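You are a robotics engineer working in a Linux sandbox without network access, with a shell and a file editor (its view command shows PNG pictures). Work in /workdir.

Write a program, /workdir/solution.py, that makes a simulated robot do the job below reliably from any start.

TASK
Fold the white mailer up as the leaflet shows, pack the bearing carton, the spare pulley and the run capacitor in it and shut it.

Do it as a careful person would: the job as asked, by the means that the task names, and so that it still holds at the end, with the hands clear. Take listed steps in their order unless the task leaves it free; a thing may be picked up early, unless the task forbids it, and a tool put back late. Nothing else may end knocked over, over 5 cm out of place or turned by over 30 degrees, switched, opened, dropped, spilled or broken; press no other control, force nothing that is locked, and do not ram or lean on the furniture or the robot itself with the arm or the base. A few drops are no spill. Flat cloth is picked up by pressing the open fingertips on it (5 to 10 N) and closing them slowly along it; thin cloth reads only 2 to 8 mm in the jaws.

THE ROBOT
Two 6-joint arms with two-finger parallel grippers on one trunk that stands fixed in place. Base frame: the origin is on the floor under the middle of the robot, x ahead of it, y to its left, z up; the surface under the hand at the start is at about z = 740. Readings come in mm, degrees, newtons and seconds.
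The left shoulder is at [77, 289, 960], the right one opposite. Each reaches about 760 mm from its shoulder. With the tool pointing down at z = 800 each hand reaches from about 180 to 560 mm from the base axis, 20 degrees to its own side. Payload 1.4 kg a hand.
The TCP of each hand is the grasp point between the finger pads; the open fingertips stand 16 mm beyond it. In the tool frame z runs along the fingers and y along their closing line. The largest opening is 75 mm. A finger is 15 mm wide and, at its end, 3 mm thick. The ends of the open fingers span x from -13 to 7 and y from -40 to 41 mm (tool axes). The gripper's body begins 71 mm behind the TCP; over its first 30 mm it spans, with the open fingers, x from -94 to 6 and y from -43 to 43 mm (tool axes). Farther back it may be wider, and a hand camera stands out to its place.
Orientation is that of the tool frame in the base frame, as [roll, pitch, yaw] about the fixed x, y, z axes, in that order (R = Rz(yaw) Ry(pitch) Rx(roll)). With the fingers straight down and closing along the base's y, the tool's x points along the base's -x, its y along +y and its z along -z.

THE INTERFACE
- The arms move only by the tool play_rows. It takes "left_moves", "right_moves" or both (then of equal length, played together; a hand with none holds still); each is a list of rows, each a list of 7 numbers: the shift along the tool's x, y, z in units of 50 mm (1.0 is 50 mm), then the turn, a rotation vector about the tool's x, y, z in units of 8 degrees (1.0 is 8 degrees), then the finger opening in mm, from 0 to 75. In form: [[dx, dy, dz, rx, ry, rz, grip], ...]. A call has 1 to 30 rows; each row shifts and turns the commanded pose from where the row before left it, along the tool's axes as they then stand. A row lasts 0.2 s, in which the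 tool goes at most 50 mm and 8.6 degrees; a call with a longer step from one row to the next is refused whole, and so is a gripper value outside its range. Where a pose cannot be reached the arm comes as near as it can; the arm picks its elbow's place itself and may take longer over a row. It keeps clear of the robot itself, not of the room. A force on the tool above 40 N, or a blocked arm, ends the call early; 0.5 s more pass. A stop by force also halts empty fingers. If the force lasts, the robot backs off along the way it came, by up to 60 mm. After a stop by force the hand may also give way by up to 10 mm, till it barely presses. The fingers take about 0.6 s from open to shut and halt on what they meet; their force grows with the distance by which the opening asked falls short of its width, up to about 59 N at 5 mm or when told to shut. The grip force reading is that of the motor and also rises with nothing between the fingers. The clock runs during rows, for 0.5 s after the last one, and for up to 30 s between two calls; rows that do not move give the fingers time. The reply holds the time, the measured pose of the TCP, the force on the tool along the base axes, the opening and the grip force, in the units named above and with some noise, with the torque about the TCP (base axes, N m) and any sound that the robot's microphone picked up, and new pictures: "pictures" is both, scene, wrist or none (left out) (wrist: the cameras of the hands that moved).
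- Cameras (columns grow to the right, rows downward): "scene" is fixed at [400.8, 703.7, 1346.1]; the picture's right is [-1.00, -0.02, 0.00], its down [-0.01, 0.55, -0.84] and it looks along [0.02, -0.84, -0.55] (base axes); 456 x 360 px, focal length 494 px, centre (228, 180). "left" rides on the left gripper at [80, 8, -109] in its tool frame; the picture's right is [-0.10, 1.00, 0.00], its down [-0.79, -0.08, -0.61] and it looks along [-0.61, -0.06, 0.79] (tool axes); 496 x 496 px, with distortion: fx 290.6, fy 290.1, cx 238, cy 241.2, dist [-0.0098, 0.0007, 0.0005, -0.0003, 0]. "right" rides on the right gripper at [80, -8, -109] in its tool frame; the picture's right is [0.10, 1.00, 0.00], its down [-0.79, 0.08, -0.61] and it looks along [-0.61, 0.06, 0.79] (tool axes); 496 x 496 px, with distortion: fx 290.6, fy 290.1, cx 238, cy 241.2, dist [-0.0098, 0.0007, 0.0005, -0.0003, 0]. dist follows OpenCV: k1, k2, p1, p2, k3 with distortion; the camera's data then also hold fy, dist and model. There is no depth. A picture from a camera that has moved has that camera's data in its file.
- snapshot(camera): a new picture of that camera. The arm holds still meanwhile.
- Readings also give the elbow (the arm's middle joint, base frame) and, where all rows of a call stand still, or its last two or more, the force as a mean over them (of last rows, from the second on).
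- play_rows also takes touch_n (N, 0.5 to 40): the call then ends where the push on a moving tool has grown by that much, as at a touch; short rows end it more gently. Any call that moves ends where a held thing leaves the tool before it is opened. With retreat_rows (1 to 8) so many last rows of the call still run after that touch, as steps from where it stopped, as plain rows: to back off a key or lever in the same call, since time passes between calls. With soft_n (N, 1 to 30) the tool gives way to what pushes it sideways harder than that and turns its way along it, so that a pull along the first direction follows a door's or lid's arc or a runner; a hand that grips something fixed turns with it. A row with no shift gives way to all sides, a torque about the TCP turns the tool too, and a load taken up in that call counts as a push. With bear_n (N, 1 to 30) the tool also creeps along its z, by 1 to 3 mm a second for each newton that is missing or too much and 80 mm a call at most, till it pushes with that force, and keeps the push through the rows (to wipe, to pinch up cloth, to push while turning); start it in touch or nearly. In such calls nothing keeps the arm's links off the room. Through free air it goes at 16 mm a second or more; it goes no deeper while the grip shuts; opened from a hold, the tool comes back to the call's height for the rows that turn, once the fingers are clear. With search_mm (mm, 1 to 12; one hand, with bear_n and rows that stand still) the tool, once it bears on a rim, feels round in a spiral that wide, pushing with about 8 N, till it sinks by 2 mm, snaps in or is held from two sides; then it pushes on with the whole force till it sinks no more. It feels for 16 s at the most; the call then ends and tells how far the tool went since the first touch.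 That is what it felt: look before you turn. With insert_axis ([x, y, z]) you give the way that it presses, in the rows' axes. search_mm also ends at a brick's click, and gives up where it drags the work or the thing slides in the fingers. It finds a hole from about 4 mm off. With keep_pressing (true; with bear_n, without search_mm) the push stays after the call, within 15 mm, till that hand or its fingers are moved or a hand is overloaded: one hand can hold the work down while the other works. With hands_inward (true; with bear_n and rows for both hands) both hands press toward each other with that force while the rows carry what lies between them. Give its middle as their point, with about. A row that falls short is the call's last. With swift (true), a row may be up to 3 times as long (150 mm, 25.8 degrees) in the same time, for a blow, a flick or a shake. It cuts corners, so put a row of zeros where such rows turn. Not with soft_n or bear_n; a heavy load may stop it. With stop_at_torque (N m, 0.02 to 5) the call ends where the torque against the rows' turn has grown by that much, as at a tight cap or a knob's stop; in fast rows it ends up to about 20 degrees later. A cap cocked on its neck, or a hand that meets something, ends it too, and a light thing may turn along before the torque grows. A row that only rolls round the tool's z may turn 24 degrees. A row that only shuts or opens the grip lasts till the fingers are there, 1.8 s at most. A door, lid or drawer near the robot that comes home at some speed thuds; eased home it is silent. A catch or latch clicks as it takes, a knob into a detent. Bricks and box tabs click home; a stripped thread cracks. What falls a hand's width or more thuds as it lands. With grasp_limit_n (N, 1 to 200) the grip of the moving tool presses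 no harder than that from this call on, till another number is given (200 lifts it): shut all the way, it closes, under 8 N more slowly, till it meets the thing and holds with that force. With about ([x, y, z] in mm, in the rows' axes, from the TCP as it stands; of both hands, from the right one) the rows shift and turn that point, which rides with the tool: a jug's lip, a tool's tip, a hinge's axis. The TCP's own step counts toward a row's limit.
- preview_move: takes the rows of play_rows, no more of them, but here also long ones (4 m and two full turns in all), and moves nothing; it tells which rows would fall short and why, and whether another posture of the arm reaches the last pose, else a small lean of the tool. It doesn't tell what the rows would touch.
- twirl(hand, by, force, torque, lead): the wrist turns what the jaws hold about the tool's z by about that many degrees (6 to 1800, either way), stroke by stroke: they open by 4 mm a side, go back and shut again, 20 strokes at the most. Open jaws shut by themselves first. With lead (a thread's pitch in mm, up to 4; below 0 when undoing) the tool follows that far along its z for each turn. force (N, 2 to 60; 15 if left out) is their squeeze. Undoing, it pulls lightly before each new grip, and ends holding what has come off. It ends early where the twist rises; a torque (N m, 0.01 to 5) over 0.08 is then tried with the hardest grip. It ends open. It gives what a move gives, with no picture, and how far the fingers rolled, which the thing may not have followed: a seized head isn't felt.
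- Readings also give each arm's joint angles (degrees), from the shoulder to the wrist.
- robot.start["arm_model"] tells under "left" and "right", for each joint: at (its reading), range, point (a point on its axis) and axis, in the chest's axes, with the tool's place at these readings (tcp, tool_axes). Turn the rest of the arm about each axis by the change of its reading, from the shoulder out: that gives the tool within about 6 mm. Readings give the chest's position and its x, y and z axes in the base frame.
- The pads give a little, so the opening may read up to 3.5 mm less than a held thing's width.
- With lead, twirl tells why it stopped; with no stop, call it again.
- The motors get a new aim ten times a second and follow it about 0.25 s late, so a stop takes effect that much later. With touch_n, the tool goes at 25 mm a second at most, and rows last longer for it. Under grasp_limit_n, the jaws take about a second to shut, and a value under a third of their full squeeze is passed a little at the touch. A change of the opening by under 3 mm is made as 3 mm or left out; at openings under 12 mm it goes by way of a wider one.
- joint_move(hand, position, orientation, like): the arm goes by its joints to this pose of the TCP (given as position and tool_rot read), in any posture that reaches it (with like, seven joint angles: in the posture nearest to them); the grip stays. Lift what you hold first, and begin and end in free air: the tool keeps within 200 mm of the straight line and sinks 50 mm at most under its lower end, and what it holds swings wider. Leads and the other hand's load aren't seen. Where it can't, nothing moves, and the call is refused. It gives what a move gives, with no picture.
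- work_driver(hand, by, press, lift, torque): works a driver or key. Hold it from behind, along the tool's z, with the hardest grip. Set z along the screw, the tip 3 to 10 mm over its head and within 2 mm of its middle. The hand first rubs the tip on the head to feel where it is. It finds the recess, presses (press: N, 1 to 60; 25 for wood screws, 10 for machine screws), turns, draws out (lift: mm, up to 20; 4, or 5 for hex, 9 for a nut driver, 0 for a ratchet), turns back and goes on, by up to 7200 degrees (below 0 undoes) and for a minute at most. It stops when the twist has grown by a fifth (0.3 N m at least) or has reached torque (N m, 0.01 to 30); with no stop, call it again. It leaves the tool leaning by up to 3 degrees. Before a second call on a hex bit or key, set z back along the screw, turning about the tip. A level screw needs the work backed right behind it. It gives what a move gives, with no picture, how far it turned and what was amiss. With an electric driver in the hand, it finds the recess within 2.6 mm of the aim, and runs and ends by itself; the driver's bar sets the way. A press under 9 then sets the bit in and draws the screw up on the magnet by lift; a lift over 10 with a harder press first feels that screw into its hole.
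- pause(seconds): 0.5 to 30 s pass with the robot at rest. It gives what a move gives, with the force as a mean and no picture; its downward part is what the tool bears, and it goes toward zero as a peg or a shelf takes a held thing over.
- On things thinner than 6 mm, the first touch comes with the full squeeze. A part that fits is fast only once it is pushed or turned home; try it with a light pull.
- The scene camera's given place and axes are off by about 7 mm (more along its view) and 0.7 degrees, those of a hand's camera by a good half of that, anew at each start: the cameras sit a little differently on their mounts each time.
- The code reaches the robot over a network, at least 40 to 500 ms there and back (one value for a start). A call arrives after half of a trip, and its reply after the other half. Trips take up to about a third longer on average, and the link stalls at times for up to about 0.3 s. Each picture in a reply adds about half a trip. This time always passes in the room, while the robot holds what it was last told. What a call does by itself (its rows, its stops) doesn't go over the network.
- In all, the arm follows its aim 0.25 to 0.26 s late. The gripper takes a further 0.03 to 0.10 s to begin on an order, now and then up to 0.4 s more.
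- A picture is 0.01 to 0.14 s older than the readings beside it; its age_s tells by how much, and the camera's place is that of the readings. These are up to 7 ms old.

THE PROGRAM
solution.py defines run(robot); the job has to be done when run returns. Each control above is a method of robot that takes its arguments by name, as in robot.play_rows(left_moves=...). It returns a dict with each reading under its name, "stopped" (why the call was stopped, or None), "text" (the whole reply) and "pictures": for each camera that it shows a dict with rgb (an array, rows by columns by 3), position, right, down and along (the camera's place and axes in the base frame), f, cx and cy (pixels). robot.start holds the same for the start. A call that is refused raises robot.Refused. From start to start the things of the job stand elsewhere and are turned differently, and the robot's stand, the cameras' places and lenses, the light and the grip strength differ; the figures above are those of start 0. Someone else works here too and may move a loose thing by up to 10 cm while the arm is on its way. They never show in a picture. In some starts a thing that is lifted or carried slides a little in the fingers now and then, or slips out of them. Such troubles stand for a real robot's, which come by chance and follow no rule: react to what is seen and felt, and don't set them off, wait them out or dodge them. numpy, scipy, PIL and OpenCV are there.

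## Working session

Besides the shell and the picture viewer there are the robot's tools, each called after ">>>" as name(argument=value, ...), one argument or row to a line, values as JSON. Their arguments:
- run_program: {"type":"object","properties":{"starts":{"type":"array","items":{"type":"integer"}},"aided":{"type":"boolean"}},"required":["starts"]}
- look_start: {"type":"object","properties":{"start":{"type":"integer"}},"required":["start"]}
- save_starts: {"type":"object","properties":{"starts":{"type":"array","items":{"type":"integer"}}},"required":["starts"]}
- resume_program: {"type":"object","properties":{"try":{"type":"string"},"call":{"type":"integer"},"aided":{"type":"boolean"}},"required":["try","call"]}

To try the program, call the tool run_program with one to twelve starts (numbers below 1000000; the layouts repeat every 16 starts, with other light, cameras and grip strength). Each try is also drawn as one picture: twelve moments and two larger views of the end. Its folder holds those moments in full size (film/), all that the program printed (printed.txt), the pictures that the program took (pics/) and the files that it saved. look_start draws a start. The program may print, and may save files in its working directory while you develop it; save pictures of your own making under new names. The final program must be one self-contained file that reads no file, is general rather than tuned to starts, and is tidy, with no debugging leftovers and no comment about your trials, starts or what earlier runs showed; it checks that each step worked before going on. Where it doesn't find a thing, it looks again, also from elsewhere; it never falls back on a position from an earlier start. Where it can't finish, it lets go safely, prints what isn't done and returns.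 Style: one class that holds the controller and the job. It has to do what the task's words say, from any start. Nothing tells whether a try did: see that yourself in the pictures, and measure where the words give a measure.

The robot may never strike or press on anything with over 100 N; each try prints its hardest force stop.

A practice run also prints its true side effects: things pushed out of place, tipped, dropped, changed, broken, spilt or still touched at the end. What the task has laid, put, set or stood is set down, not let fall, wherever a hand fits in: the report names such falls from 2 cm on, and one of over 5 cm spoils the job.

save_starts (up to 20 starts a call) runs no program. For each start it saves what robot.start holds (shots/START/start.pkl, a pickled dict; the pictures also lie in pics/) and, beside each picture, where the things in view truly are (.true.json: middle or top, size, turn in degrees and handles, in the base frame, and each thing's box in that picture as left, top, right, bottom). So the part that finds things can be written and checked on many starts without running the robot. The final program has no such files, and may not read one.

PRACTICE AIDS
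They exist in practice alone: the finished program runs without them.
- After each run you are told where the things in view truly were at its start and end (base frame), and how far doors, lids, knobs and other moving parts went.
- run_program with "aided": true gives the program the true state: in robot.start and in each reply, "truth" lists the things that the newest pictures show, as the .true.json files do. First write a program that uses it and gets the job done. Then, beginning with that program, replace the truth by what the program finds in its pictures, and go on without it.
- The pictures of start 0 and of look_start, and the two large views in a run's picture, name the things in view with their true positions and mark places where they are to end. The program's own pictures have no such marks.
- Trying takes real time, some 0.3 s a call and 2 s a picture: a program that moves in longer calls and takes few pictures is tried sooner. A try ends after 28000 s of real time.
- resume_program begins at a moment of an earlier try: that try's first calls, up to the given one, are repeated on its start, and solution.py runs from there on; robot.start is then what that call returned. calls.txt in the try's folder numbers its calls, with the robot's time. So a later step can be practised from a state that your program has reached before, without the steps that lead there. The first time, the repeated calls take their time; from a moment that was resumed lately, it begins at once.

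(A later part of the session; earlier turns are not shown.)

```bash
cd /workdir && cat p/dev.py p/off.py p/xall.py w/o.sh w/dry.py w/dryall.py p/mk.sh; grep == runs/051_start10/out.txt | tail -60
```

```text
import pickle, json, traceback, time
np.set_printoptions(precision=1, suppress=True, linewidth=200)
def things(t):
    if isinstance(t, dict): t = t.get('things', t)
    return {x['name'].replace('white mailer ', ''): x for x in t or []}
TNAME = {'front': 'front wall', 'back': 'back wall', 'lid': 'lid', 'tuck': 'tuck flap'}
for _s in HANDS:
    TNAME.update({f'{_s} front ear': f'{_s} front ear', f'{_s} back ear': f'{_s} back ear', f'{_s} outer': f'{_s} outer wall', f'{_s} top': f'{_s} wall top', f'{_s} inner': f'{_s} inner wall', f'{_s} wing': f'{_s} lid wing'})
def short(n): return ''.join(w[0] for w in n.split()) if ' ' in n else n
def true_shape(T,shape,ref):
    shape={**FLAT,**shape}
    for n,t in TNAME.items():
        if t in T: shape[n]=T[t]['now']
    R = turn(UP * ref[2]); cal = lambda p: R @ np.array(p, float) + (*ref[:2], 0); A, B = [], []
    for n, t in TNAME.items():
        if t in T:
            Rs, ts = frame({**shape, 'x': 0, 'y': 0, 'yaw': 0, 'tilt': 0}, n); P = PANELS[n]
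            mid = np.r_[P.hinge[:2] + np.abs(cross(P.out, UP))[:2] * (P.outline.min(0) + P.outline.max(0)) / 2, 0]
            if 'wing' not in n and 'ear' not in n: A.append((Rs @ mid + ts)[:2]); B.append(cal(T[t]['pivot'])[:2])
    if len(A)>2:
        A, B = np.array(A) @ (1, 1j), np.array(B) @ (1, 1j); r = np.sum((B - B.mean()) * np.conj(A - A.mean())); r /= abs(r); c = B.mean() - r * A.mean()
        shape.update(x=c.real, y=c.imag, yaw=np.degrees(np.angle(r)))
    return shape
class Dev(MailerJob):
    SKIP = ('cpu', 'robot', 'reply', 'out', 'T', 'pics', 't0')
    def __init__(self, robot):
        self.n = 0; self.out = open('out.txt', 'w', buffering=1); self.ref = None; self.T = {}; self.pics = []; self.t0 = time.time(); self.marks = 0
        if len(robot.start.get('pictures') or ()) < 3: self.robot, self.reply = robot, robot.start
        else: super().__init__(robot)
    def resume(self, run, n): self.load(f'/workdir/runs/{run}/st{n}.pkl'); self.n = n
    def say(self, *a): print(*a, file=self.out)
    def state(self): return {k: (v if k not in ('key', 'seen_from') else {h: x and tuple(x) for h, x in v.items()}) if k != 'room' else v and tuple(v) for k, v in self.__dict__.items() if k not in self.SKIP}
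    def keep(self): pickle.dump(self.state(), open(f'st{self.n}.pkl', 'wb'))
    def load(self, f):
        self.__dict__.update(pickle.load(open(f, 'rb')) if isinstance(f, str) else f); self.room = self.room and Room(*self.room)
        for k in ('key', 'seen_from'): setattr(self, k, {h: x and Key(*x) for h, x in getattr(self, k).items()})
    def call(self, control, **a):
        t = time.time(); self.cpu = getattr(self, 'cpu', 0)
        try: super().call(control, **a); self.cpu += time.time() - t
        except Stuck as e: self.say('REFUSED', self.n, e); raise
        finally: self.n += 1
        if control == 'snapshot': self.T.update(things(self.reply.get('truth'))); return
        txt = [l for l in self.reply['text'].split('\n') if not l.startswith(('left_', 'right_', 'time', 'chest', 'left joints', 'right joints', 'stops so far'))]
        if txt: self.say('TXT', self.n, ' '.join(txt)[:170])
    def choose(self, move, avoid=NOTHING):
        name = move.make.__qualname__.split('.')[1]; v = super().choose(move, avoid)
        if name != 'go_look':
            keys = move.make(*v); o = self.arm(OTHER[move.hand])
            self.say('  plan', move.hand[0], name, f'q{min(self.aim(move.hand, k)[1] for k in keys):.0f} gap{min(self.clearance(move.hand, k, o, move.touch) for k in keys):.0f}', v[0], np.array(v[1:]).round())
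        return v
    def search(self):
        if not all(p in self.blocks or p in self.packed for p in PARTS):
            self.T = {}; self.pics = []; before = pickle.loads(pickle.dumps(self.state())); miss = [p[:3] for p in PARTS if p not in self.blocks and p not in self.packed]
            try: super().search()
            finally: self.say('  SEARCH', self.n, miss, len(self.pics), self.parts()); pickle.dump(dict(pics=self.pics, T=self.T, before=before), open(f'se{self.n}.pkl', 'wb'))
    def squeeze(self, hand, force):
        g = super().squeeze(hand, force); self.gaps = getattr(self, 'gaps', []) + [round(g)]; return g
    def off(self, hand):
        k, h = self.key[hand], self.here(hand); F = frame(self.shape, 'floor')[0]; c = frame(self.shape, 'floor')[1] - UP * CARD / 2
        tips = [(h.p + h.R @ (TIP + s * EY * self.gap(hand) / 2) - c) @ F for s in (1, -1)]
        self.say('   at', self.n, *tips, 'turn', turn_of(h.R @ k.R.T) @ F, 'F', np.array(self.reply[hand + '_ft_force']) @ F, 'gap', self.gap(hand))
    def slide(self, place): self.say('  SLIDE', self.n, np.round(place)); super().slide(place)
    def drag(self, part, goal): self.say('  DRAG', self.n, part, self.blocks[part][0][:2].round(), goal[:2].round()); super().drag(part, goal)
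    def view(self, camera, spread, picture=None):
        v = super().view(camera, spread, picture); self.pics.append(dict(n=self.n, camera=camera, lens=v.lens, q=v.q, t=v.t, R=v.R, spread=spread, tint=self.tint[camera], arms={h: (*self.here(h)[:2], self.gap(h), self.read_joints(h)) for h in HANDS})); return v
    def repeat(self, what, done, step, tries):
        def marked():
            self.keep(); self.say(f'== {self.n} {what} ({time.time()-self.t0:.0f}s)'); step()
        super().repeat(what, done, marked, tries)
    def trouble(self, what, trouble): self.say('TROUBLE', self.n, what, trouble)
    def survey(self):
        try: super().survey()
        finally:
            if self.ref is None: pickle.dump(dict(pics=self.pics, T=self.T), open('survey.pkl', 'wb'))
        self.say('SURVEY', self.n, np.array([*self.place().values()]), 'ref', self.ref, 'room', round(turn_of(self.room.R)[2]), np.array(self.room[2:]), self.parts(), f'{time.time()-self.t0:.0f}s'); self.keep()
    def parts(self):
        out = []
        for n in PARTS:
            if n in self.T and n not in self.packed:
                c = turn(UP * self.ref[2]) @ self.T[n]['centre'] + (*self.ref[:2], 0); m = 180 if n[0] == 'r' else 90
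                if n not in self.blocks: out.append(n[:3] + '?'); continue
                e = np.linalg.norm((self.blocks[n][0] - c)[:2]); a = 0 if n[0] == 's' else (turn_of(self.blocks[n][1])[2] - self.T[n]['yaw'] - self.ref[2] + m / 2) % m - m / 2
                if e > 8 or abs(a) > 10: out.append(f'{n[:3]}:{e:.0f}/{a:.0f}')
        return ' '.join(out)
    def observe(self, hand, *needed):
        if self.ref is None:
            pickle.dump(dict(pics=self.pics, T=self.T), open('survey.pkl', 'wb'))
            t = true_shape(self.T, FLAT, (0, 0, 0)); d = self.shape['yaw'] - t['yaw']
            self.ref = np.r_[np.array([self.shape['x'], self.shape['y']]) - turn(UP * d)[:2, :2] @ (t['x'], t['y']), d] if self.T else np.zeros(3)
        self.T = {}; self.pics = []; before = self.state(); before = pickle.loads(pickle.dumps(before)); n0 = self.n
        try: return super().observe(hand, *needed)
        finally:
            t = true_shape(self.T, self.shape, self.ref); s = self.shape
            pickle.dump(dict(pics=self.pics, T=self.T, before=before, after=dict(s), needed=needed), open(f'ob{self.n}.pkl', 'wb'))
            bad = ' '.join(f'{short(k)}:{wrap(s[k]-t[k]):.0f}' for k in FLAT if abs(wrap(s[k] - t[k])) > (1.5 if k == 'yaw' else 3.5 if k in PLACE else 4.5) and not (k.split()[0] in self.latched and 'wing' not in k))
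            self.say('#', self.n, hand[0], len(self.pics), np.array([t[k] for k in PLACE]).round().astype(int), ' '.join(f'{short(k)}={t[k]:.0f}' for k in CREASES if abs(t[k]) > 2.5 and not (k.split()[0] in self.latched and 'wing' not in k)), '!! ' * bool(bad) + bad, self.parts(), 'g' + str(self.gaps) if getattr(self, 'gaps', 0) else ''); self.gaps = []
def run(robot):
    c = Dev(robot)
    try: exp(c)
    except Stuck as e: c.say('STUCK', e)
    except Exception: c.say(traceback.format_exc()[-700:])
    c.keep(); c.say('END', c.n, f'{time.time()-c.t0:.0f}s, in calls {c.cpu:.0f}s')
import sys,os,time,glob
exec(''.join(open('/workdir/p/'+f).read() for f in('base.py','sight.py','ctl.py','look.py','job.py','dev.py')))
def truth(k):
    T={}
    for f in glob.glob(f'/workdir/shots/{k}/**/*.true.json',recursive=True): T.update(things(json.load(open(f))))
    return T
def start(k): return pickle.load(open(f'/workdir/shots/{k}/start.pkl','rb'))
class Off(Dev):
    """runs the planners without a robot: moves are taken as done"""
    def __init__(s,k,quiet=False,routes=True):
        s.quiet=quiet; s.routes=routes; s.n=0; s.t0=time.time(); s.seen=[]; s.rooms=[]; s.notes=[]; s.plans=[]; s.arrows=[]; s.T={}; s.pics=[]
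        if isinstance(k,(str,dict)): s.load(k); s.reply={}; return
        MailerJob.__init__(s,SimpleNamespace(start=start(k))); T=truth(k); s.shape=true_shape(T,FLAT,(0,0,0)); s.shape.update(dict.fromkeys(CREASES,0.0))
        s.true_room(k,T)
        for n in PARTS: s.note_part(n,np.r_[T[n]['centre'][:2],TABLE+PARTS[n].half[2]],T[n]['yaw'])
        for h in HANDS: s.watch(h)
    def true_room(s,k,T):
        r=Room(*pickle.load(open('/workdir/w/rooms.pkl','rb'))[k]); r=r._replace(right=min(r.right,r.left+975))
        global find_room
        old=find_room; find_room=lambda *a: r; s.note_room([]); find_room=old
    def say(s,*a):
        if not s.quiet: print(*a)
    def keep(s): pass
    def trouble(s,what,t): s.say('TROUBLE',what,t); s.notes.append(f'TROUBLE {what}: {t}'); raise Stuck(str(t))
    def here(s,hand,grip=None): return s.key[hand] if grip is None else MailerJob.here(s,hand,grip)
    def play(s,hand,path,**o):
        s.key[hand]=path[-1]; s.watching[hand]=None; s.n+=1+len(path)//31; return True
    def route(s,hand,goal): return super().route(hand,goal) if s.routes else [goal._replace(force=ZERO,change={},touch=())]
    def squeeze(s,hand,f):
        name=sys._getframe(1).f_code.co_name; s.n+=2
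        g={'prise':63,'carry':sys._getframe(1).f_locals.get('width',0)-1.5,'take':sys._getframe(1).f_locals.get('thickness',3)}.get(name,3)
        s.key[hand]=s.key[hand]._replace(grip=g); s.squeezing[hand]=True; s.clicks+=2; return g
    def gap(s,hand): return s.key[hand].grip
    def expect(s,change,spread):
        name=sys._getframe(1).f_code.co_name; change=dict(change)
        if name=='fold_lying':
            for f,a in change.items():
                if a>0: change[f]=(28 if a<27 else 62 if f=='front' else 81)
        if name=='raise_front': change.update(front=86)
        if name=='slide':
            for t in np.linspace(0,1,12):
                sh={**s.shape,**{k:s.shape[k]+(change[k]-s.shape[k])*t for k in PLACE}}
                for n in PARTS:
                    if n in s.blocks and panel_gaps(sh,s.blocks[n][0][None]).min()<28 and 'plough '+n not in s.notes: s.notes.append('plough '+n)
        if name=='fold_round': change={k:94 if 'wing' in k else 85 if 'ear' in k else v for k,v in change.items()}
        if name=='shut_lid': change={k:(91 if v==80 else v) if k=='lid' else v if v==90 else 56 if s.shape['tuck']>30 else 40 for k,v in change.items()}
        super().expect(change,spread)
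    def observe(s,hand,*needed):
        s.doubt=dict.fromkeys(FLAT,1.0); s.seen_from[hand]=s.key[hand]; s.n+=2; s.seen.append((dict(s.key),dict(s.shape)))
    def search(s): pass
    def slide(s,place): s.notes.append('slide'+str(np.round(place).astype(int).tolist()).replace(' ','')); s.plans.append(s.shaped(dict(zip(PLACE,place)))); super().slide(place)
    def drag(s,part,goal): a=s.blocks[part][0]; s.notes.append(f'drag {part[0]} {reach(a):.0f}>{reach(goal):.0f}'); s.arrows.append((a,goal)); super().drag(part,goal)
    def why(s,move,values):
        hand=move.hand
        for k in move.make(*values):
            b=arm_balls(hand,k.p,k.R,k.grip); P,r=b[:,:3],b[:,3]; card=panel_gaps(s.shaped(k.change),P)-r; t=P[:,2]-r-TABLE; touch=(*move.touch,*k.touch)
            for n in touch:
                if n=='table' or n in INDEX: (t if n=='table' else card[INDEX[n]])[:FINGERS]=99
            i,j=np.unravel_index(card.argmin(),card.shape); q,room=s.aim(hand,k); o=s.arm(OTHER[hand])
            G={f'{short(list(PANELS)[i])}/b{j-FINGERS}':card.min(),'table':t.min(),'plank':(block_gaps(P,*PLANK)-r).min()-8,'arm':(cdist(P,o[:,:3])-r[:,None]-o[:,3]).min()-25,**{n[:4]:(block_gaps(P,*B)-r).min() for n,B in s.blocks.items() if n not in touch}}
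            if room<3 or min(G.values())<3: print('    ',q.round(),f'room {room:.0f}',{n:round(g) for n,g in G.items() if g<6})
    def choose(s,move,avoid=NOTHING):
        name=move.make.__qualname__.split('.')[1]; other=np.vstack([s.arm(OTHER[move.hand]),avoid]); best=s.plan(move,other=other)
        if best[1]<2: best=min(best,s.plan(move,300,other))
        if name=='go_look' and best[1]<0 and len(avoid): s.notes.append('farpark'); raise Stuck('park')
        if name!='go_look' or best[1]<0: s.rooms.append((move.hand[0]+':'+name,round(best[1])))
        if name!='go_look': s.say('  plan',move.hand[0],name,np.array(best[:2]),best[2][0],np.array(best[2][1:]))
        if best[1]<1 and not s.quiet: s.why(move,best[2])
        return best[2]
def draw(scenes,views=((-60,30),(30,25)),size=330,f='/workdir/w/v.png',scale=0.62):
    ims=[]
    for keys,shape in scenes:
      for az,el in views:
        im=np.full((size,size,3),235,'u1'); az=az+shape['yaw']; d=np.array([cos(el)*cos(az),cos(el)*sin(az),sin(el)]); r=unit(cross(UP,d)); u=cross(d,r); c=np.array([shape['x'],shape['y'],830])
        pr=lambda P:np.c_[(P-c)@r*scale+size/2,-(P-c)@u*scale+size/2]; L=[]
        for n,P in PANELS.items():
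            R,t=frame(shape,n); W=np.c_[P.outline,np.zeros(len(P.outline))]@R.T+t; L.append(((W.mean(0)-c)@d-(500 if W[:,2].max()<750 else 0),'p',W,int(170+70*abs(R[:,2]@unit([.3,.5,.8])))))
        for h,k in keys.items():
            for i,b in enumerate(arm_balls(h,k.p,k.R,k.grip)): L.append(((b[:3]-c)@d,'b',b,(200,60,60) if i==FINGERS+11 else (70,70,160) if h=='left' else (60,130,60)))
        for _,t,W,col in sorted(L,key=lambda x:x[0]):
            if t=='p': Q=pr(W).round().astype('i4'); cv2.fillPoly(im,[Q],(col,col,col-25)); cv2.polylines(im,[Q],True,(90,60,20),1)
            else: q=tuple(pr(W[None,:3])[0].round().astype(int).tolist()); cv2.circle(im,q,max(1,int(W[3]*scale)),col,-1); cv2.circle(im,q,max(1,int(W[3]*scale)),(20,20,20),1)
        ims.append(im)
    mosaic(ims,4,f)
def mosaic(ims,k=3,f='/workdir/w/v.png'):
    k=min(k,len(ims)); ims=list(ims)
    while len(ims)%k: ims.append(ims[0]*0)
    cv2.imwrite(f,np.vstack([np.hstack(ims[i:i+k]) for i in range(0,len(ims),k)])[...,::-1])
def plan_view(c,shapes=(),label='',sc=0.27,extra=()):
    im=np.full((int(1000*sc),int(1450*sc),3),255,'u1'); pr=lambda P:np.c_[(650-np.atleast_2d(P)[:,1])*sc,(900-np.atleast_2d(P)[:,0])*sc].round().astype('i4'); r=c.room
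    rect=lambda o,R,x0,x1,y0,y1:pr(o+np.array([(x0,y0,0),(x1,y0,0),(x1,y1,0),(x0,y1,0)])@R.T)
    cv2.fillPoly(im,[rect(r.origin,r.R,r.left,r.right,r.front,r.back)],(240,220,180))
    for n,(o,R,h) in c.blocks.items(): cv2.fillPoly(im,[rect(o,R,-h[0],h[0],-h[1],h[1])],{'l':(200,200,200),'s':(60,60,60),'r':(0,150,0)}.get(n[0],(0,0,255) if n in PARTS else (170,190,255)))
    for sh,col in zip([c.shape,*shapes],[(120,120,120),(255,0,0),(0,160,0)]):
        for n,P in PANELS.items(): R,t=frame(sh,n); cv2.polylines(im,[pr(P.outline@R[:,:2].T+t)],True,col,1)
    for h in HANDS: cv2.circle(im,tuple(pr(SHOULDER[h])[0].tolist()),4,(0,0,0),-1); cv2.circle(im,tuple(pr(SHOULDER[h])[0].tolist()),int(520*sc),(150,150,255),1)
    for a,b in extra: cv2.arrowedLine(im,tuple(pr(a)[0].tolist()),tuple(pr(b)[0].tolist()),(200,0,200),1)
    cv2.putText(im,label,(3,14),0,0.45,(0,0,0),1); cv2.rectangle(im,(0,0),(im.shape[1]-1,im.shape[0]-1),(0,0,0)); return im
def overlay(view,shape,k=1.3):
    im=view.lens['rgb'].copy(); im[view.robot<400]=im[view.robot<400]//2+np.array([60,0,60],'u1'); im=cv2.resize(im,None,fx=k,fy=k); e=edges(shape,view)
    for p,f in zip(e.pixel,e.faint): cv2.circle(im,tuple(np.rint((p+.5)*k-.5).astype(int).tolist()),1,(0,90,255) if f else (255,0,0),-1)
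    if view.camera!='scene': im=im[::-1,::-1][int(100*k):]
    return cv2.resize(np.ascontiguousarray(im),(int(496*k),int(396*k)))
def view_of(p):
    balls=[arm_balls(h,*p['arms'][h][:3]) for h in HANDS]+[body_balls(h,p['arms'][h][3]) for h in HANDS]
    return make_view(p['camera'],p['lens'],p['q'],p['t'],p['R'],p['spread'],np.vstack(balls),p['tint'])
def exp(c):
    c.survey(); c.work(); c.say('DONE'); c.hands_off()
    for h in HANDS: c.watch(h)
# usage: o.sh [width] [dir glob]
for d in $(ls -d /workdir/runs/${2:-$(ls /workdir/runs | tail -1 | cut -c1-3)}*); do echo "--- $d"; cat $d/out.txt | sed 's/  */ /g; s/\[ /[/g; s/\.\([] ]\)/\1/g' | grep -v "^ plan" | sed "s,\.0,,g" | cut -c1-${1:-220}; done
exec(open('/workdir/p/off.py').read())
k=int(sys.argv[1]); c=Off(k)
try: c.work()
except Stuck as e: print('STUCK',e)
print(c.notes,c.n,time.time()-c.t0)
exec(open('/workdir/p/off.py').read())
from multiprocessing import Pool
def one(k):
    c=Off(k,True,'r' in sys.argv[2:]); c0=Off(k,True,False); end='ok'
    try: c.work()
    except Stuck as e: end='STUCK '+str(e)
    print(k,end,c.n,' '.join(c.notes),'|',' '.join(f'{n}{r}' for n,r in c.rooms if r<3),flush=True)
    return plan_view(c0,c.plans[:2],str(k),extra=c.arrows)
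with Pool(2) as p: mosaic(p.map(one,eval(sys.argv[1]),1),4)
cd /workdir; cat p/base.py p/sight.py p/ctl.py p/look.py p/job.py p/dev.py "$@" > solution.py; python3 -m py_compile solution.py
== 36 raise the front wall (78s)
== 46 raise the front wall (113s)
== 55 raise the front wall (145s)
== 63 raise the front wall (181s)
== 71 raise the front wall (228s)
== 77 raise the front wall (272s)
== 83 raise the front wall (316s)
== 91 raise the front wall (363s)
== 97 raise the front wall (416s)
== 116 raise the front wall (534s)
== 126 fold the left back ear (572s)
== 136 fold the left back ear (608s)
== 144 fold the left back ear (665s)
== 152 fold the left back ear (722s)
== 161 fold the left back ear (774s)
== 169 fold the left back ear (832s)
== 178 fold the left back ear (886s)
== 200 fold the left back ear (1004s)
== 207 fold the left back ear (1055s)
== 214 fold the left back ear (1103s)
== 222 fold the right back ear (1159s)
== 233 fold the right back ear (1227s)
== 241 fold the right back ear (1283s)
== 249 fold the right back ear (1337s)
== 255 fold the right back ear (1382s)
== 263 tilt the back wall up (1428s)
== 272 make the first side wall (1471s)
== 283 fold the left front ear (1515s)
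== 300 fold the right front ear (1617s)
== 324 fold the right front ear (1805s)
== 331 fold the right front ear (1855s)
== 335 make the first side wall (1876s)
== 373 make the first side wall (2019s)
```

```bash
cd /workdir && cat p/sight.py
```

```text
# ---------------------------------------------------------------- pictures

def ramp(value, low, high):
    return np.clip((value - low) / (high - low), 0, 1)


def project(view, points):
    """Pixels and depths of points."""
    local = (points - view.t) @ view.R
    depth = np.maximum(local[..., 2], 1)
    x, y = local[..., 0] / depth, local[..., 1] / depth
    k1, k2, p1, p2 = view.lens.get('dist', np.zeros(4))[:4]
    r2 = np.minimum(x * x + y * y, 4)
    radial = 1 + r2 * (k1 + k2 * r2)
    u = x * radial + 2 * p1 * x * y + p2 * (r2 + 2 * x * x)
    v = y * radial + 2 * p2 * x * y + p1 * (r2 + 2 * y * y)
    f = view.lens['f']
    return np.stack([f * u + view.lens['cx'], view.lens.get('fy', f) * v + view.lens['cy']], -1), depth


def look_up(image, pixels, outside=0):
    """The values of an image (or a stack of images in its last axis) at pixels."""
    u, v = np.rint(pixels[..., 0]).astype(int), np.rint(pixels[..., 1]).astype(int)
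    rows, columns = image.shape[:2]
    return np.where((u >= 0) & (u < columns) & (v >= 0) & (v < rows), image[v % rows, u % columns], outside)


def camera_axes(picture):
    U, _, V = np.linalg.svd(np.c_[picture['right'], picture['down'], picture['along']])
    return U @ V


def make_view(camera, picture, q, t, R, spread, balls, tint):
    """A picture with its camera's true pose, sorted into table, card and dark things.

    `spread` is the doubt about that pose (mm, degrees), `balls` the robot, `tint` the colour of the card.
    """
    view = SimpleNamespace(camera=camera, lens=picture, q=q, t=t, R=R, spread=np.repeat(spread, 3), strengths={})
    log = np.log(cv2.GaussianBlur(picture['rgb'].astype('f4'), (0, 0), 0.7) + 8)
    view.red, view.blue = log[..., 0], log[..., 2]
    view.warmth = cv2.GaussianBlur(view.red - view.blue, (0, 0), 1) - tint
    view.wood = ramp(view.warmth, 0.22, 0.4)
    view.light = ramp(log[..., 1], np.log(58), np.log(80))
    view.card = (1 - view.wood) * view.light * ramp(view.warmth, -0.5, -0.3)
    view.robot = np.full(view.red.shape, 1e4, 'f4')
    local = (balls[:, :3] - t) @ R
    ring = np.c_[cos(np.arange(0, 360, 30)), sin(np.arange(0, 360, 30))]
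    for i in np.argsort(-local[:, 2]):
        centre, radius = balls[i, :3], balls[i, 3] + 2 + local[i, 2] / 150
        if local[i, 2] > radius + 10:
            outline = project(view, centre + radius * ring @ axes(centre - t, R[:, 0])[:, :2].T)[0]
            cv2.fillConvexPoly(view.robot, np.clip(outline, -3000, 3000).astype('i4'), float(local[i, 2]))
    if camera in HANDS:
        view.robot[round(picture['cy'] + 0.3 * picture['f']):] = 0
    return view


# ---------------------------------------------------------------- seeing the mailer

def rim():
    """Points along the panels' borders: panel, place, the way out, and the crease there (0 at a cut edge)."""
    found = []
    for name, panel in PANELS.items():
        for a, b in zip(panel.outline, np.roll(panel.outline, -1, 0)):
            length = np.linalg.norm(b - a)
            out, count = np.r_[(b - a)[::-1] * (1, -1) / length, 0], round(length / 6)
            for t in (np.arange(count) + 0.5) / max(count, 1):
                point = np.r_[a + (b - a) * t, 0]
                beside = list(PANELS)[(BORDERS @ (*(point + out * 0.5)[:2], 1)).max(1).argmin()]
                crease = INDEX[name] if beside == panel.parent else INDEX[beside] * (PANELS[beside].parent == name)
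                notch = name == 'front' and abs(point[0]) < 14 and not crease
                tab = 'inner' in name and abs(point[0]) > 223 and 17 < abs(point[1]) < 45
                if not notch and not tab:
                    found.append((INDEX[name], point, out, crease))
    return [np.array(column) for column in zip(*found)]


def carries(name, other):
    """Whether a crease moves the other panel."""
    return other is not None and (other == name or carries(name, PANELS[other].parent))


RIM_PANEL, RIM_POINT, RIM_OUT, RIM_CREASE = rim()
CARRIES = np.array([[carries(name, other) for name in PANELS] for other in PANELS])
Edges = namedtuple('Edges', 'panel point pixel normal faint weight')
Fit = namedtuple('Fit', 'score shape doubt views found lost')
DIRECTIONS = 16


def hits(shape, eye, points):
    """Where the rays from an eye through points meet each panel, in mm beyond the point (nan for a miss)."""
    Rs, ts = frames(shape)
    origin, rays = (eye - ts[:, None]) @ Rs, (points - eye) @ Rs
    share = -origin[..., 2] / np.where(rays[..., 2] == 0, 1e-9, rays[..., 2])
    met = origin[..., :2] + rays[..., :2] * share[..., None]
    inside = (BORDERS[..., :2] @ met.transpose(0, 2, 1) + BORDERS[..., 2:]).max(1) < 0
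    return np.where(inside & (share > 0), (share - 1) * np.linalg.norm(points - eye, axis=1), np.nan)


def edges(shape, view):
    """The edges that a camera should see.  Their normals point from the card to its darker side, unless faint."""
    Rs, ts = frames(shape)
    R = Rs[RIM_PANEL]
    point, out = np.einsum('nij,nj->ni', R, RIM_POINT) + ts[RIM_PANEL], np.einsum('nij,nj->ni', R, RIM_OUT)
    ray = (view.t - point) / np.linalg.norm(view.t - point, axis=1)[:, None]
    facing = np.sum(ray * R[..., 2], 1)
    face = R[..., 2] * np.sign(facing)[:, None] * CARD / 2
    cut = RIM_CREASE == 0
    fold = np.array([0, *(shape[name] for name in CREASES)])[RIM_CREASE] * np.sign(facing)
    point = point - out * np.clip(fold / 60, -1.1, 1.5)[:, None]
    band = cut & (np.sum(ray * out, 1) * CARD * view.lens['f'] > 1.2 * np.linalg.norm(view.t - point, axis=1))
    beyond = hits(shape, view.t, point + np.where(band[:, None], -face, face) + out)
    beyond[RIM_PANEL, np.arange(len(point))] = np.nan
    seen = ~(beyond < np.where(RIM_CREASE == np.arange(len(Rs))[:, None], -5, -1)).any(0) & (cut | (np.abs(fold) > 25))
    backed_by_card = ~np.isnan(beyond).all(0)
    near, far = np.flatnonzero(seen), np.flatnonzero(seen & band & backed_by_card)
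    i, side = np.r_[near, far], np.r_[np.ones(len(near)), -np.ones(len(far))][:, None]
    point, along = point[i] + face[i] * side, np.cross(out[i], face[i]) * 2 / CARD
    pixel, depth = project(view, point)
    tangent = project(view, point + along)[0] - pixel
    size = np.linalg.norm(tangent, axis=1) + 1e-9
    normal = tangent[:, ::-1] * (1, -1) / size[:, None]
    width = np.sum(normal * (project(view, point + np.where(side > 0, out[i], face[i]))[0] - pixel), 1)
    normal *= np.where(width < 0, -1, 1)[:, None]
    weight = np.minimum(size, 1.3) * np.where(side[:, 0] > 0, ramp(np.abs(width), 0.05, 0.25), 0.6)
    keep = (look_up(view.robot, pixel) > depth) & (depth > 40) & (weight > 0.05) & (point[:, 2] > TABLE - 2)
    return Edges(*(a[keep] for a in (RIM_PANEL[i], point, pixel, normal, (backed_by_card & ~band)[i], weight)))


def strength(step, card, wood, faint):
    """How well a fall in brightness suits an edge of the card, given what lies on its inner side."""
    return card * np.where(faint, 0.5 * ramp(np.abs(step), 0.02, 0.09) - 0.1, ramp(step, 0.03, 0.17) - 0.3) - 0.7 * wood


def strength_maps(view, slack):
    """For each direction and kind of edge, the best strength within some pixels, at half the picture's size."""
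    if slack not in view.strengths:
        if slack > 1:
            kernel = cv2.getStructuringElement(cv2.MORPH_ELLIPSE, (slack + 1, slack + 1))
            maps = [cv2.GaussianBlur(cv2.dilate(m, kernel), (0, 0), slack / 4) for m in strength_maps(view, 1)]
        else:
            gx, gy = (cv2.Sobel(view.blue, -1, *order, scale=-1 / 8) for order in ((1, 0), (0, 1)))
            maps = []
            for faint in (False, True):
                for a in np.arange(DIRECTIONS) * 360 / DIRECTIONS:
                    c, s = float(cos(a)), float(sin(a))
                    step = gx * c + gy * s
                    step = np.sign(step) * np.maximum(np.abs(step) - 0.7 * np.abs(gy * c - gx * s), 0)
                    card, wood = (np.roll(m, (round(3 * s), round(3 * c)), (0, 1)) for m in (view.card, view.wood))
                    m = cv2.dilate(strength(step, card, wood, faint), np.ones((3, 3)))
                    maps.append(cv2.blur(m, (3, 3))[::2, ::2])
        view.strengths[slack] = np.array(maps, 'f4')
    return view.strengths[slack]


def scores(view, e, pixels, slack):
    """How well the edges suit the picture where they fall on these pixels, give or take `slack` mm."""
    scale = view.lens['f'] / np.median(project(view, e.point)[1]) if len(e.point) else 1
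    maps = strength_maps(view, int(2 ** np.clip(np.rint(np.log2(slack * scale)), 0, 4)))
    kind = np.rint(np.arctan2(*e.normal.T[::-1]) / (2 * np.pi) * DIRECTIONS).astype(int) % DIRECTIONS + DIRECTIONS * e.faint
    u, v = (np.clip(np.rint(pixels[..., k] / 2).astype(int), 0, maps.shape[2 - k] - 1) for k in (0, 1))
    return (maps[kind, v, u] * (look_up(view.robot, pixels) > 400)) @ e.weight


def score(views, shape, slack):
    return sum(scores(view, e, e.pixel, slack) for view in views for e in [edges(shape, view)])


def search_place(views, shape, reach, twist, step, count=1):
    """The best few places for the mailer within a reach and a twist of where it is thought to be."""
    line = np.arange(-(reach // step), reach // step + 1) * step
    shifts = np.array([(x, y, 0) for x in line for y in line if np.hypot(x, y) <= reach + step / 2], 'f4')
    yaws = np.arange(-(twist // (step * 0.45)), twist // (step * 0.45) + 1) * step * 0.45 + shape['yaw']
    table = np.zeros((len(yaws), len(shifts)))
    for row, yaw in zip(table, yaws):
        for view in views:
            e = edges({**shape, 'yaw': yaw}, view)
            e = Edges(*(a[::1 + (len(shifts) > 150) * len(e.point) // 120] for a in e))
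            row += scores(view, e, project(view, e.point + shifts[:, None])[0], step * 0.7)
    found = []
    for _ in range(count):
        i, j = np.unravel_index(table.argmax(), table.shape)
        found.append({**shape, 'x': shape['x'] + shifts[j, 0], 'y': shape['y'] + shifts[j, 1], 'yaw': yaws[i]})
        table[np.ix_(np.abs(wrap(yaws - yaws[i])) < step, np.linalg.norm(shifts - shifts[j], axis=1) < 2.5 * step)] = -1e9
    return found


def search_crease(views, shape, name, expected, spread):
    """The shape with one crease at the angle that suits the pictures best."""
    angles = [a for a in expected + np.arange(-(spread * 2.5 // 4), spread * 2.5 // 4 + 1) * 4 if -25 < a < 140]
    best = max(angles or [expected], key=lambda a: score(views, {**shape, name: a}, 2.5) - ((a - expected) / spread) ** 2 / 2)
    return {**shape, name: best}


def match(view, e, reach):
    """For each edge, the way along its normal to the best edge in the picture, and that one's strength."""
    offsets = np.arange(-reach - 4, reach + 4.01, 0.5)
    pixels = (e.pixel[:, None, None] + e.normal[:, None, None] * offsets[:, None, None]
              + (e.normal[:, ::-1] * (1, -1))[:, None, None] * np.array([-1.5, 0, 1.5])[:, None])
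    blue = map_coordinates(view.blue, [pixels[..., 1], pixels[..., 0]], order=1, mode='nearest').mean(2)
    inner, middle = pixels[:, 2:-14, 1], pixels[:, 8:-8, 1]
    bright = np.exp(blue)
    slope = bright[:, 7:-9] - bright[:, 9:-7]
    slope = np.where(e.faint[:, None], np.abs(slope), slope)
    fit = strength((blue[:, 6:-10] - blue[:, 10:-6]) / 2, look_up(view.card, inner), look_up(view.wood, inner), e.faint[:, None])
    peak = (slope >= np.roll(slope, 1, 1)) & (slope >= np.roll(slope, -1, 1)) & (look_up(view.robot, middle) > 400)
    peak[:, [0, -1]] = False
    fit = fit * peak
    k, n = np.clip((fit * (1 - 0.3 * np.abs(offsets[8:-8]) / reach)).argmax(1), 1, fit.shape[1] - 2), np.arange(len(fit))
    a, b, c = (slope[n, k + j] for j in (-1, 0, 1))
    return offsets[8:-8][k] + 0.5 * np.clip((a - c) / (2 * (a - 2 * b + c) - 1e-6), -1, 1), np.maximum(fit[n, k], 0)


def levers(shape, view, e):
    """Pixels that the edges move per mm or degree of the shape's values and of the camera's pose."""
    pull = np.array([np.sum((project(view, e.point + d * 0.1)[0] - e.pixel) * e.normal, 1) * 10 for d in np.eye(3)]).T

    def about(point):
        return np.radians(np.cross(e.point - point, pull))

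    Rs, ts = frames(shape)
    columns = [pull[:, 0], pull[:, 1], about(ts[0])[:, 2], np.zeros(len(pull))]
    for i, panel in list(enumerate(PANELS.values()))[1:]:
        columns.append(about(Rs[i] @ panel.hinge + ts[i]) @ Rs[i] @ cross(panel.out, UP) * CARRIES[e.panel, i])
    return np.array(columns).T, -np.c_[pull, about(view.t)]


def refine(views, shape, expected, spread, reaches=(8, 5, 3, 3)):
    """Fit the shape and the cameras' poses to the edges.

    The fit holds the doubt left in the shape's values, the views with their poses corrected,
    the share of the sharp edges that were found, and the panels whose edges were not.
    """
    views, n = [copy(view) for view in views], len(FLAT)
    prior = 1 / np.r_[[spread[name] for name in FLAT], np.ravel([view.spread for view in views])] ** 2
    origin = np.array([expected[name] for name in FLAT])
    x = np.r_[np.array([shape[name] for name in FLAT]) - origin, np.zeros(6 * len(views))]
    for reach in reaches:
        parts = []
        for i, view in enumerate(views):
            e = edges(shape, view)
            miss, fit = match(view, e, reach)
            J = np.zeros((len(miss), len(x)))
            J[:, :n], J[:, n + 6 * i:n + 6 * i + 6] = levers(shape, view, e)
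            lit = look_up(np.maximum(view.light, view.wood), e.pixel - 3 * e.normal)
            parts.append((J, miss, fit * e.weight, e.weight * ~e.faint * lit, e.panel))
        J, miss, weight, sharp, panel = (np.concatenate(a) for a in zip(*parts))
        step = np.zeros(len(x))
        for width in (reach, reach / 2, reach / 3):
            w = weight / (1 + ((miss - J @ step) / width) ** 2) ** 2 / reach
            H = J.T @ (J * w[:, None]) + np.diag(prior)
            step = np.linalg.solve(H, J.T @ (w * miss) - prior * x)
        x += step
        shape = dict(zip(FLAT, origin + x[:n]))
        for i, view in enumerate(views):
            part = slice(n + 6 * i, n + 6 * i + 6)
            view.t, view.R = view.t + step[part][:3], turn(step[part][3:]) @ view.R
            view.information = J[:, part].T @ (J[:, part] * w[:, None])
    found = sharp * (weight > 0.1 * sharp) * (np.abs(miss - J @ step) < 2)
    lost = [name for name, i in INDEX.items() if i and found @ (panel == i) < 0.6 * (sharp @ (panel == i)) - 3]
    return Fit(score(views, shape, 1) - np.sum(prior * x * x) / 2, shape, dict(zip(FLAT, np.sqrt(np.diag(np.linalg.inv(H))))),
               views, found.sum() / (sharp.sum() + 5), lost)


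def locate(views, expected, spread):
    """The mailer's shape from pictures, given what is expected and by how much each value may be off."""
    reach, twist = 2.5 * spread['x'], min(2.5 * spread['yaw'], 180)
    step = np.clip(reach / 7, 3, 14)
    fits = []
    for shape in search_place(views, expected, reach, twist, step, 2 + int(step / 3)):
        shape = search_place(views, shape, step, step * 0.5, 2.5)[0]
        for name in CREASES:
            if spread[name] > 2.5:
                shape = search_crease(views, shape, name, expected[name], spread[name])
        fits.append(refine(views, shape, expected, spread))
    return max(fits, key=lambda fit: fit.score)


def recognise(views, expected, spread, fixed):
    """As `locate`, but ready for surprises: the mailer may have been moved, or a crease that is not fixed bent."""
    fit = locate(views, expected, spread)
    if fit.found < 0.6:
        wide = locate(views, expected, {**spread, 'x': 48, 'y': 48, 'yaw': 13})
        fit = wide if wide.score > fit.score + 5 else fit
    lost = {name: 25 for name in fit.lost if name not in fixed}
    if lost:
        bent = locate(views, {**expected, **{name: fit.shape[name] for name in PLACE}}, {**spread, **lost})
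        fit = bent if bent.score > fit.score + 3 else fit
    return fit


def sighting(fit):
    """From the fit to one picture: the camera's pose as seen from the mailer, and the weights for its errors."""
    view, (R, t) = fit.views[0], frame(fit.shape, 'floor')
    doubt = np.linalg.inv(3 * view.information + 1e-6 * np.eye(6)) + np.diag([.5, .5, .5, .1, .1, .1]) ** 2
    return view.camera, view.q, (view.t - t) @ R, R.T @ view.R, np.linalg.cholesky(np.linalg.inv(doubt)).T


def calibrate(sightings, mounts, scene, shape):
    """The errors of both arms, the scene camera's pose and the flat mailer's place that explain the sightings best.

    Also returns how badly each sighting is explained.
    """
    mean = np.r_[ERROR_MEAN, ERROR_MEAN, np.zeros(6), [shape[name] for name in PLACE]]
    spread = np.r_[ERROR_SPREAD, ERROR_SPREAD, 8, 8, 8, .7, .7, .7, 50, 50, 10]

    def unpack(x):
        left, right, shift, twist, place = np.split(mean + spread * x, [19, 38, 41, 44])
        return {'left': left, 'right': right}, (scene[0] + shift, turn(twist) @ scene[1]), {**shape, **dict(zip(PLACE, place))}

    def misses(x):
        errors, fixed, flat = unpack(x)
        floor, centre = frame(flat, 'floor')
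        found = [x]
        for camera, q, t, R, weights in sightings:
            true_t, true_R = fixed if camera == 'scene' else camera_pose(camera, q, errors[camera], mounts[camera])
            found.append(weights @ np.r_[true_t - centre - floor @ t, turn_of(true_R @ (floor @ R).T)])
        return np.concatenate(found)

    x = least_squares(misses, 0 * mean, max_nfev=3).x
    result = least_squares(misses, x, loss='soft_l1', f_scale=2, max_nfev=10)
    return *unpack(result.x), np.linalg.norm(result.fun[len(x):].reshape(-1, 6), axis=1)


# ---------------------------------------------------------------- seeing the table and the parts

def from_above(view, image, points):
    """An image's values at points, and how much they count: nothing where the camera does not see them."""
    pixels, depth = project(view, points)
    return look_up(image, pixels), (look_up(view.robot, pixels) > depth) * (depth > 60) * np.minimum(400 / depth, 1.5)


def grid(centre, R, half, step):
    """Points of a level square; rows run along R's second axis, columns along its first."""
    line = np.arange(-half, half + 1, step)
    return centre + line[None, :, None] * R[:, 0] + line[:, None, None] * R[:, 1]


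def card_mask(view, shape):
    mask = np.zeros(view.red.shape, 'u1')
    for R, t, panel in zip(*frames(shape), PANELS.values()):
        cv2.fillConvexPoly(mask, np.clip(project(view, panel.outline @ R[:, :2].T + t)[0], -3000, 3000).astype('i4'), 1)
    return cv2.dilate(mask, np.ones((7, 7)))


Room = namedtuple('Room', 'origin R left right front back board')


def find_room(views, shape):
    """The free rectangle of the table round the mailer, and where the leaflet behind it ends on the left."""
    origin, half, step = np.array([shape['x'], shape['y'], TABLE]), 150, 5
    points = grid(origin, np.eye(3), half * step, step)
    votes, weights = 0, 0.3
    for view in views:
        top, weight = from_above(view, np.maximum(view.wood, card_mask(view, shape) * view.card), points)
        weight = weight * np.where(top > 0.5, 1, 0.25 + 0.25 * from_above(view, view.light, points)[0])
        votes, weights = votes + (2 * top - 1) * weight, weights + weight
    votes = (votes / weights).astype('f4')

    def ends(profile):
        total = np.r_[0, np.cumsum(profile - 1e-3)]
        return total[:half].argmin(), half + total[half:].argmax()

    def turned(angle):
        return cv2.warpAffine(votes, cv2.getRotationMatrix2D((half, half), float(angle), 1), votes.shape)

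    def straightness(angle):
        sums = turned(angle).sum(0), turned(angle).sum(1)
        return sum(np.sum((line[2:] - line[:-2]) ** 2) for line in sums)

    votes *= ramp(np.linalg.norm(points - origin, axis=2), half * step, half * step - 150)
    square, rooms = max(np.arange(0, 90, 0.5), key=straightness), []
    for angle in (square - 180, square - 90):
        table = turned(angle)
        front, back = ends(table[:, half - 30:half + 20].sum(1))
        left, right = ends(table[front:back].sum(0))
        board = left + np.cumsum(table[back + 3:back + 25, left:half].sum(0)).argmax()
        rooms.append(Room(origin, turn(UP * angle), *((np.array([left, right, front, back, board]) - half - 0.5) * step)))
    return max(rooms, key=lambda room: room.front + origin @ room.R[:, 1])


def part_mask(view, shape):
    """How much each pixel looks like one of the parts."""
    dimmer = np.percentile(view.red[view.robot > 400], 70) - view.red
    plain = np.where(card_mask(view, shape), ramp(dimmer, 0.5, 0.75), 1) * (1 - view.wood)
    return np.maximum(plain, ramp(dimmer, 1.0, 1.3))


def part_scores(view, mask, shape, part, centre, yaw, shifts):
    """How well a part's outline and colour suit a picture at each of some shifts, and how much of it is in view."""
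    half, count = PARTS[part].body, 16 if PARTS[part].round else 4
    angles = 45 + np.arange(count) * 360 / count
    ring = np.c_[cos(angles), sin(angles), 0 * angles] * half * (1 if PARTS[part].round else 2 ** 0.5) @ turn(UP * yaw).T
    middle, depth = project(view, centre)
    hull = cv2.convexHull(project(view, centre + np.r_[ring + UP * half[2], ring - UP * half[2]])[0].astype('f4'))[:, 0]
    hull = np.r_[hull, hull[:1]]
    run = np.r_[0, np.cumsum(np.linalg.norm(np.diff(hull, axis=0), axis=1))]
    border = np.array([np.interp(np.linspace(0, run[-1], 48, endpoint=False), run, line) for line in hull.T]).T
    top = project(view, centre + UP * half[2] + (np.mgrid[-6:7:2, -6:7:2, :1].reshape(3, -1).T / 10 * half) @ turn(UP * yaw).T)[0]
    pixels = np.r_[np.concatenate([middle + (border - middle) * k for k in (0.86, 0.95, 1.05, 1.14, 1.25, 1.4)]), top]
    rays = np.c_[(pixels - (view.lens['cx'], view.lens['cy'])) / view.lens['f'], np.ones(len(pixels))] @ view.R.T
    ground = view.t + rays * ((centre[2] - view.t[2]) / np.minimum(rays[:, 2:], -1e-3))
    pixels = pixels + (project(view, centre + shifts)[0] - middle)[:, None]
    seen = (look_up(view.robot, pixels) > max(depth, 400)) * ~(hits(shape, view.t, ground) < 0).any(0) * (depth > 60)
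    like = (look_up(mask, pixels[:, :288]) - 0.5) * np.repeat((.7, .7, -.7, -.7, -.6, -.6), 48) / 96
    blue = ramp(-look_up(view.warmth, pixels[:, 288:]), 0.35, 0.7)
    printed = (1 - blue) * ramp(look_up(view.red, pixels[:, 288:]) - np.median(look_up(view.red, top)), 0.3, 0.6)
    colour = ((blue - 0.35) * PARTS[part].blue + (printed - 0.07) * PARTS[part].printed - look_up(view.wood, pixels[:, 288:])) / 49
    weight = min(1, 350 / depth)
    return np.sum(np.c_[like, np.minimum(colour, 0.015)] * seen, 1) * weight, seen.mean() * weight


def fit_part(views, masks, shape, part, centre):
    """The best pose of a part near a point: its score from 0 to about 1, how well it is in view, its centre and its turn."""
    centre = np.r_[centre[:2], TABLE + PARTS[part].half[2] + CARD * (panel_gaps(shape, centre[None] * (1, 1, 0) + UP * TABLE).min() < 2)]
    yaws = [0] if PARTS[part].round else range(0, 180, 15)
    for reach, step in ((18, 3), (4, 1)):
        shifts, found = grid(ZERO, np.eye(3), reach, step).reshape(-1, 3), []
        for yaw in yaws:
            total, weight = (sum(a) for a in zip(*(part_scores(*pair, shape, part, centre, yaw, shifts) for pair in zip(views, masks))))
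            found.append((total.max() / (weight + 0.05), yaw, total.argmax()))
        best, yaw, i = max(found)
        centre, yaws = centre + shifts[i], [0] if PARTS[part].round else yaw + np.arange(-9, 10, 3)
    return best, weight, centre, yaw


def find_parts(views, shape, room, parts):
    """The centres and turns of those of the parts that can be seen on the table."""
    masks, step = [part_mask(view, shape) for view in views], 4
    points = grid(room.origin + UP * 14, room.R, 720, step)
    x, y = np.moveaxis((points - room.origin) @ room.R, 2, 0)[:2]
    votes, weights = 0, 0.2
    for view, mask in zip(views, masks):
        like, weight = from_above(view, mask, points)
        like, inner, outer = like * weight, (9, 9), (21, 21)
        votes = votes + np.maximum(1.2 * cv2.blur(like, inner) - 1.2 * cv2.blur(like, outer), 0)
        weights = weights + cv2.blur(weight, inner)
    votes = votes / np.sqrt(weights) * (x > room.left) * (x < room.right) * (y > room.front) * (y < room.back + 150 * (x < room.board))
    fits = []
    for _ in range(8):
        spot = points.reshape(-1, 3)[votes.argmax()]
        if votes.max() > 0.1:
            fits += [(*fit_part(views, masks, shape, part, spot), part) for part in PARTS]
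        votes[np.linalg.norm(points - spot, axis=2) < 42] = 0
    found = {}
    for quality, weight, centre, yaw, part in sorted(fits, key=lambda fit: -fit[0]):
        if quality > 0.78 and weight > 0.2 and part not in found and all(np.linalg.norm(centre - other[0]) > 35 for other in found.values()):
            found[part] = centre, yaw, quality
    return {part: found[part] for part in parts if part in found}
```

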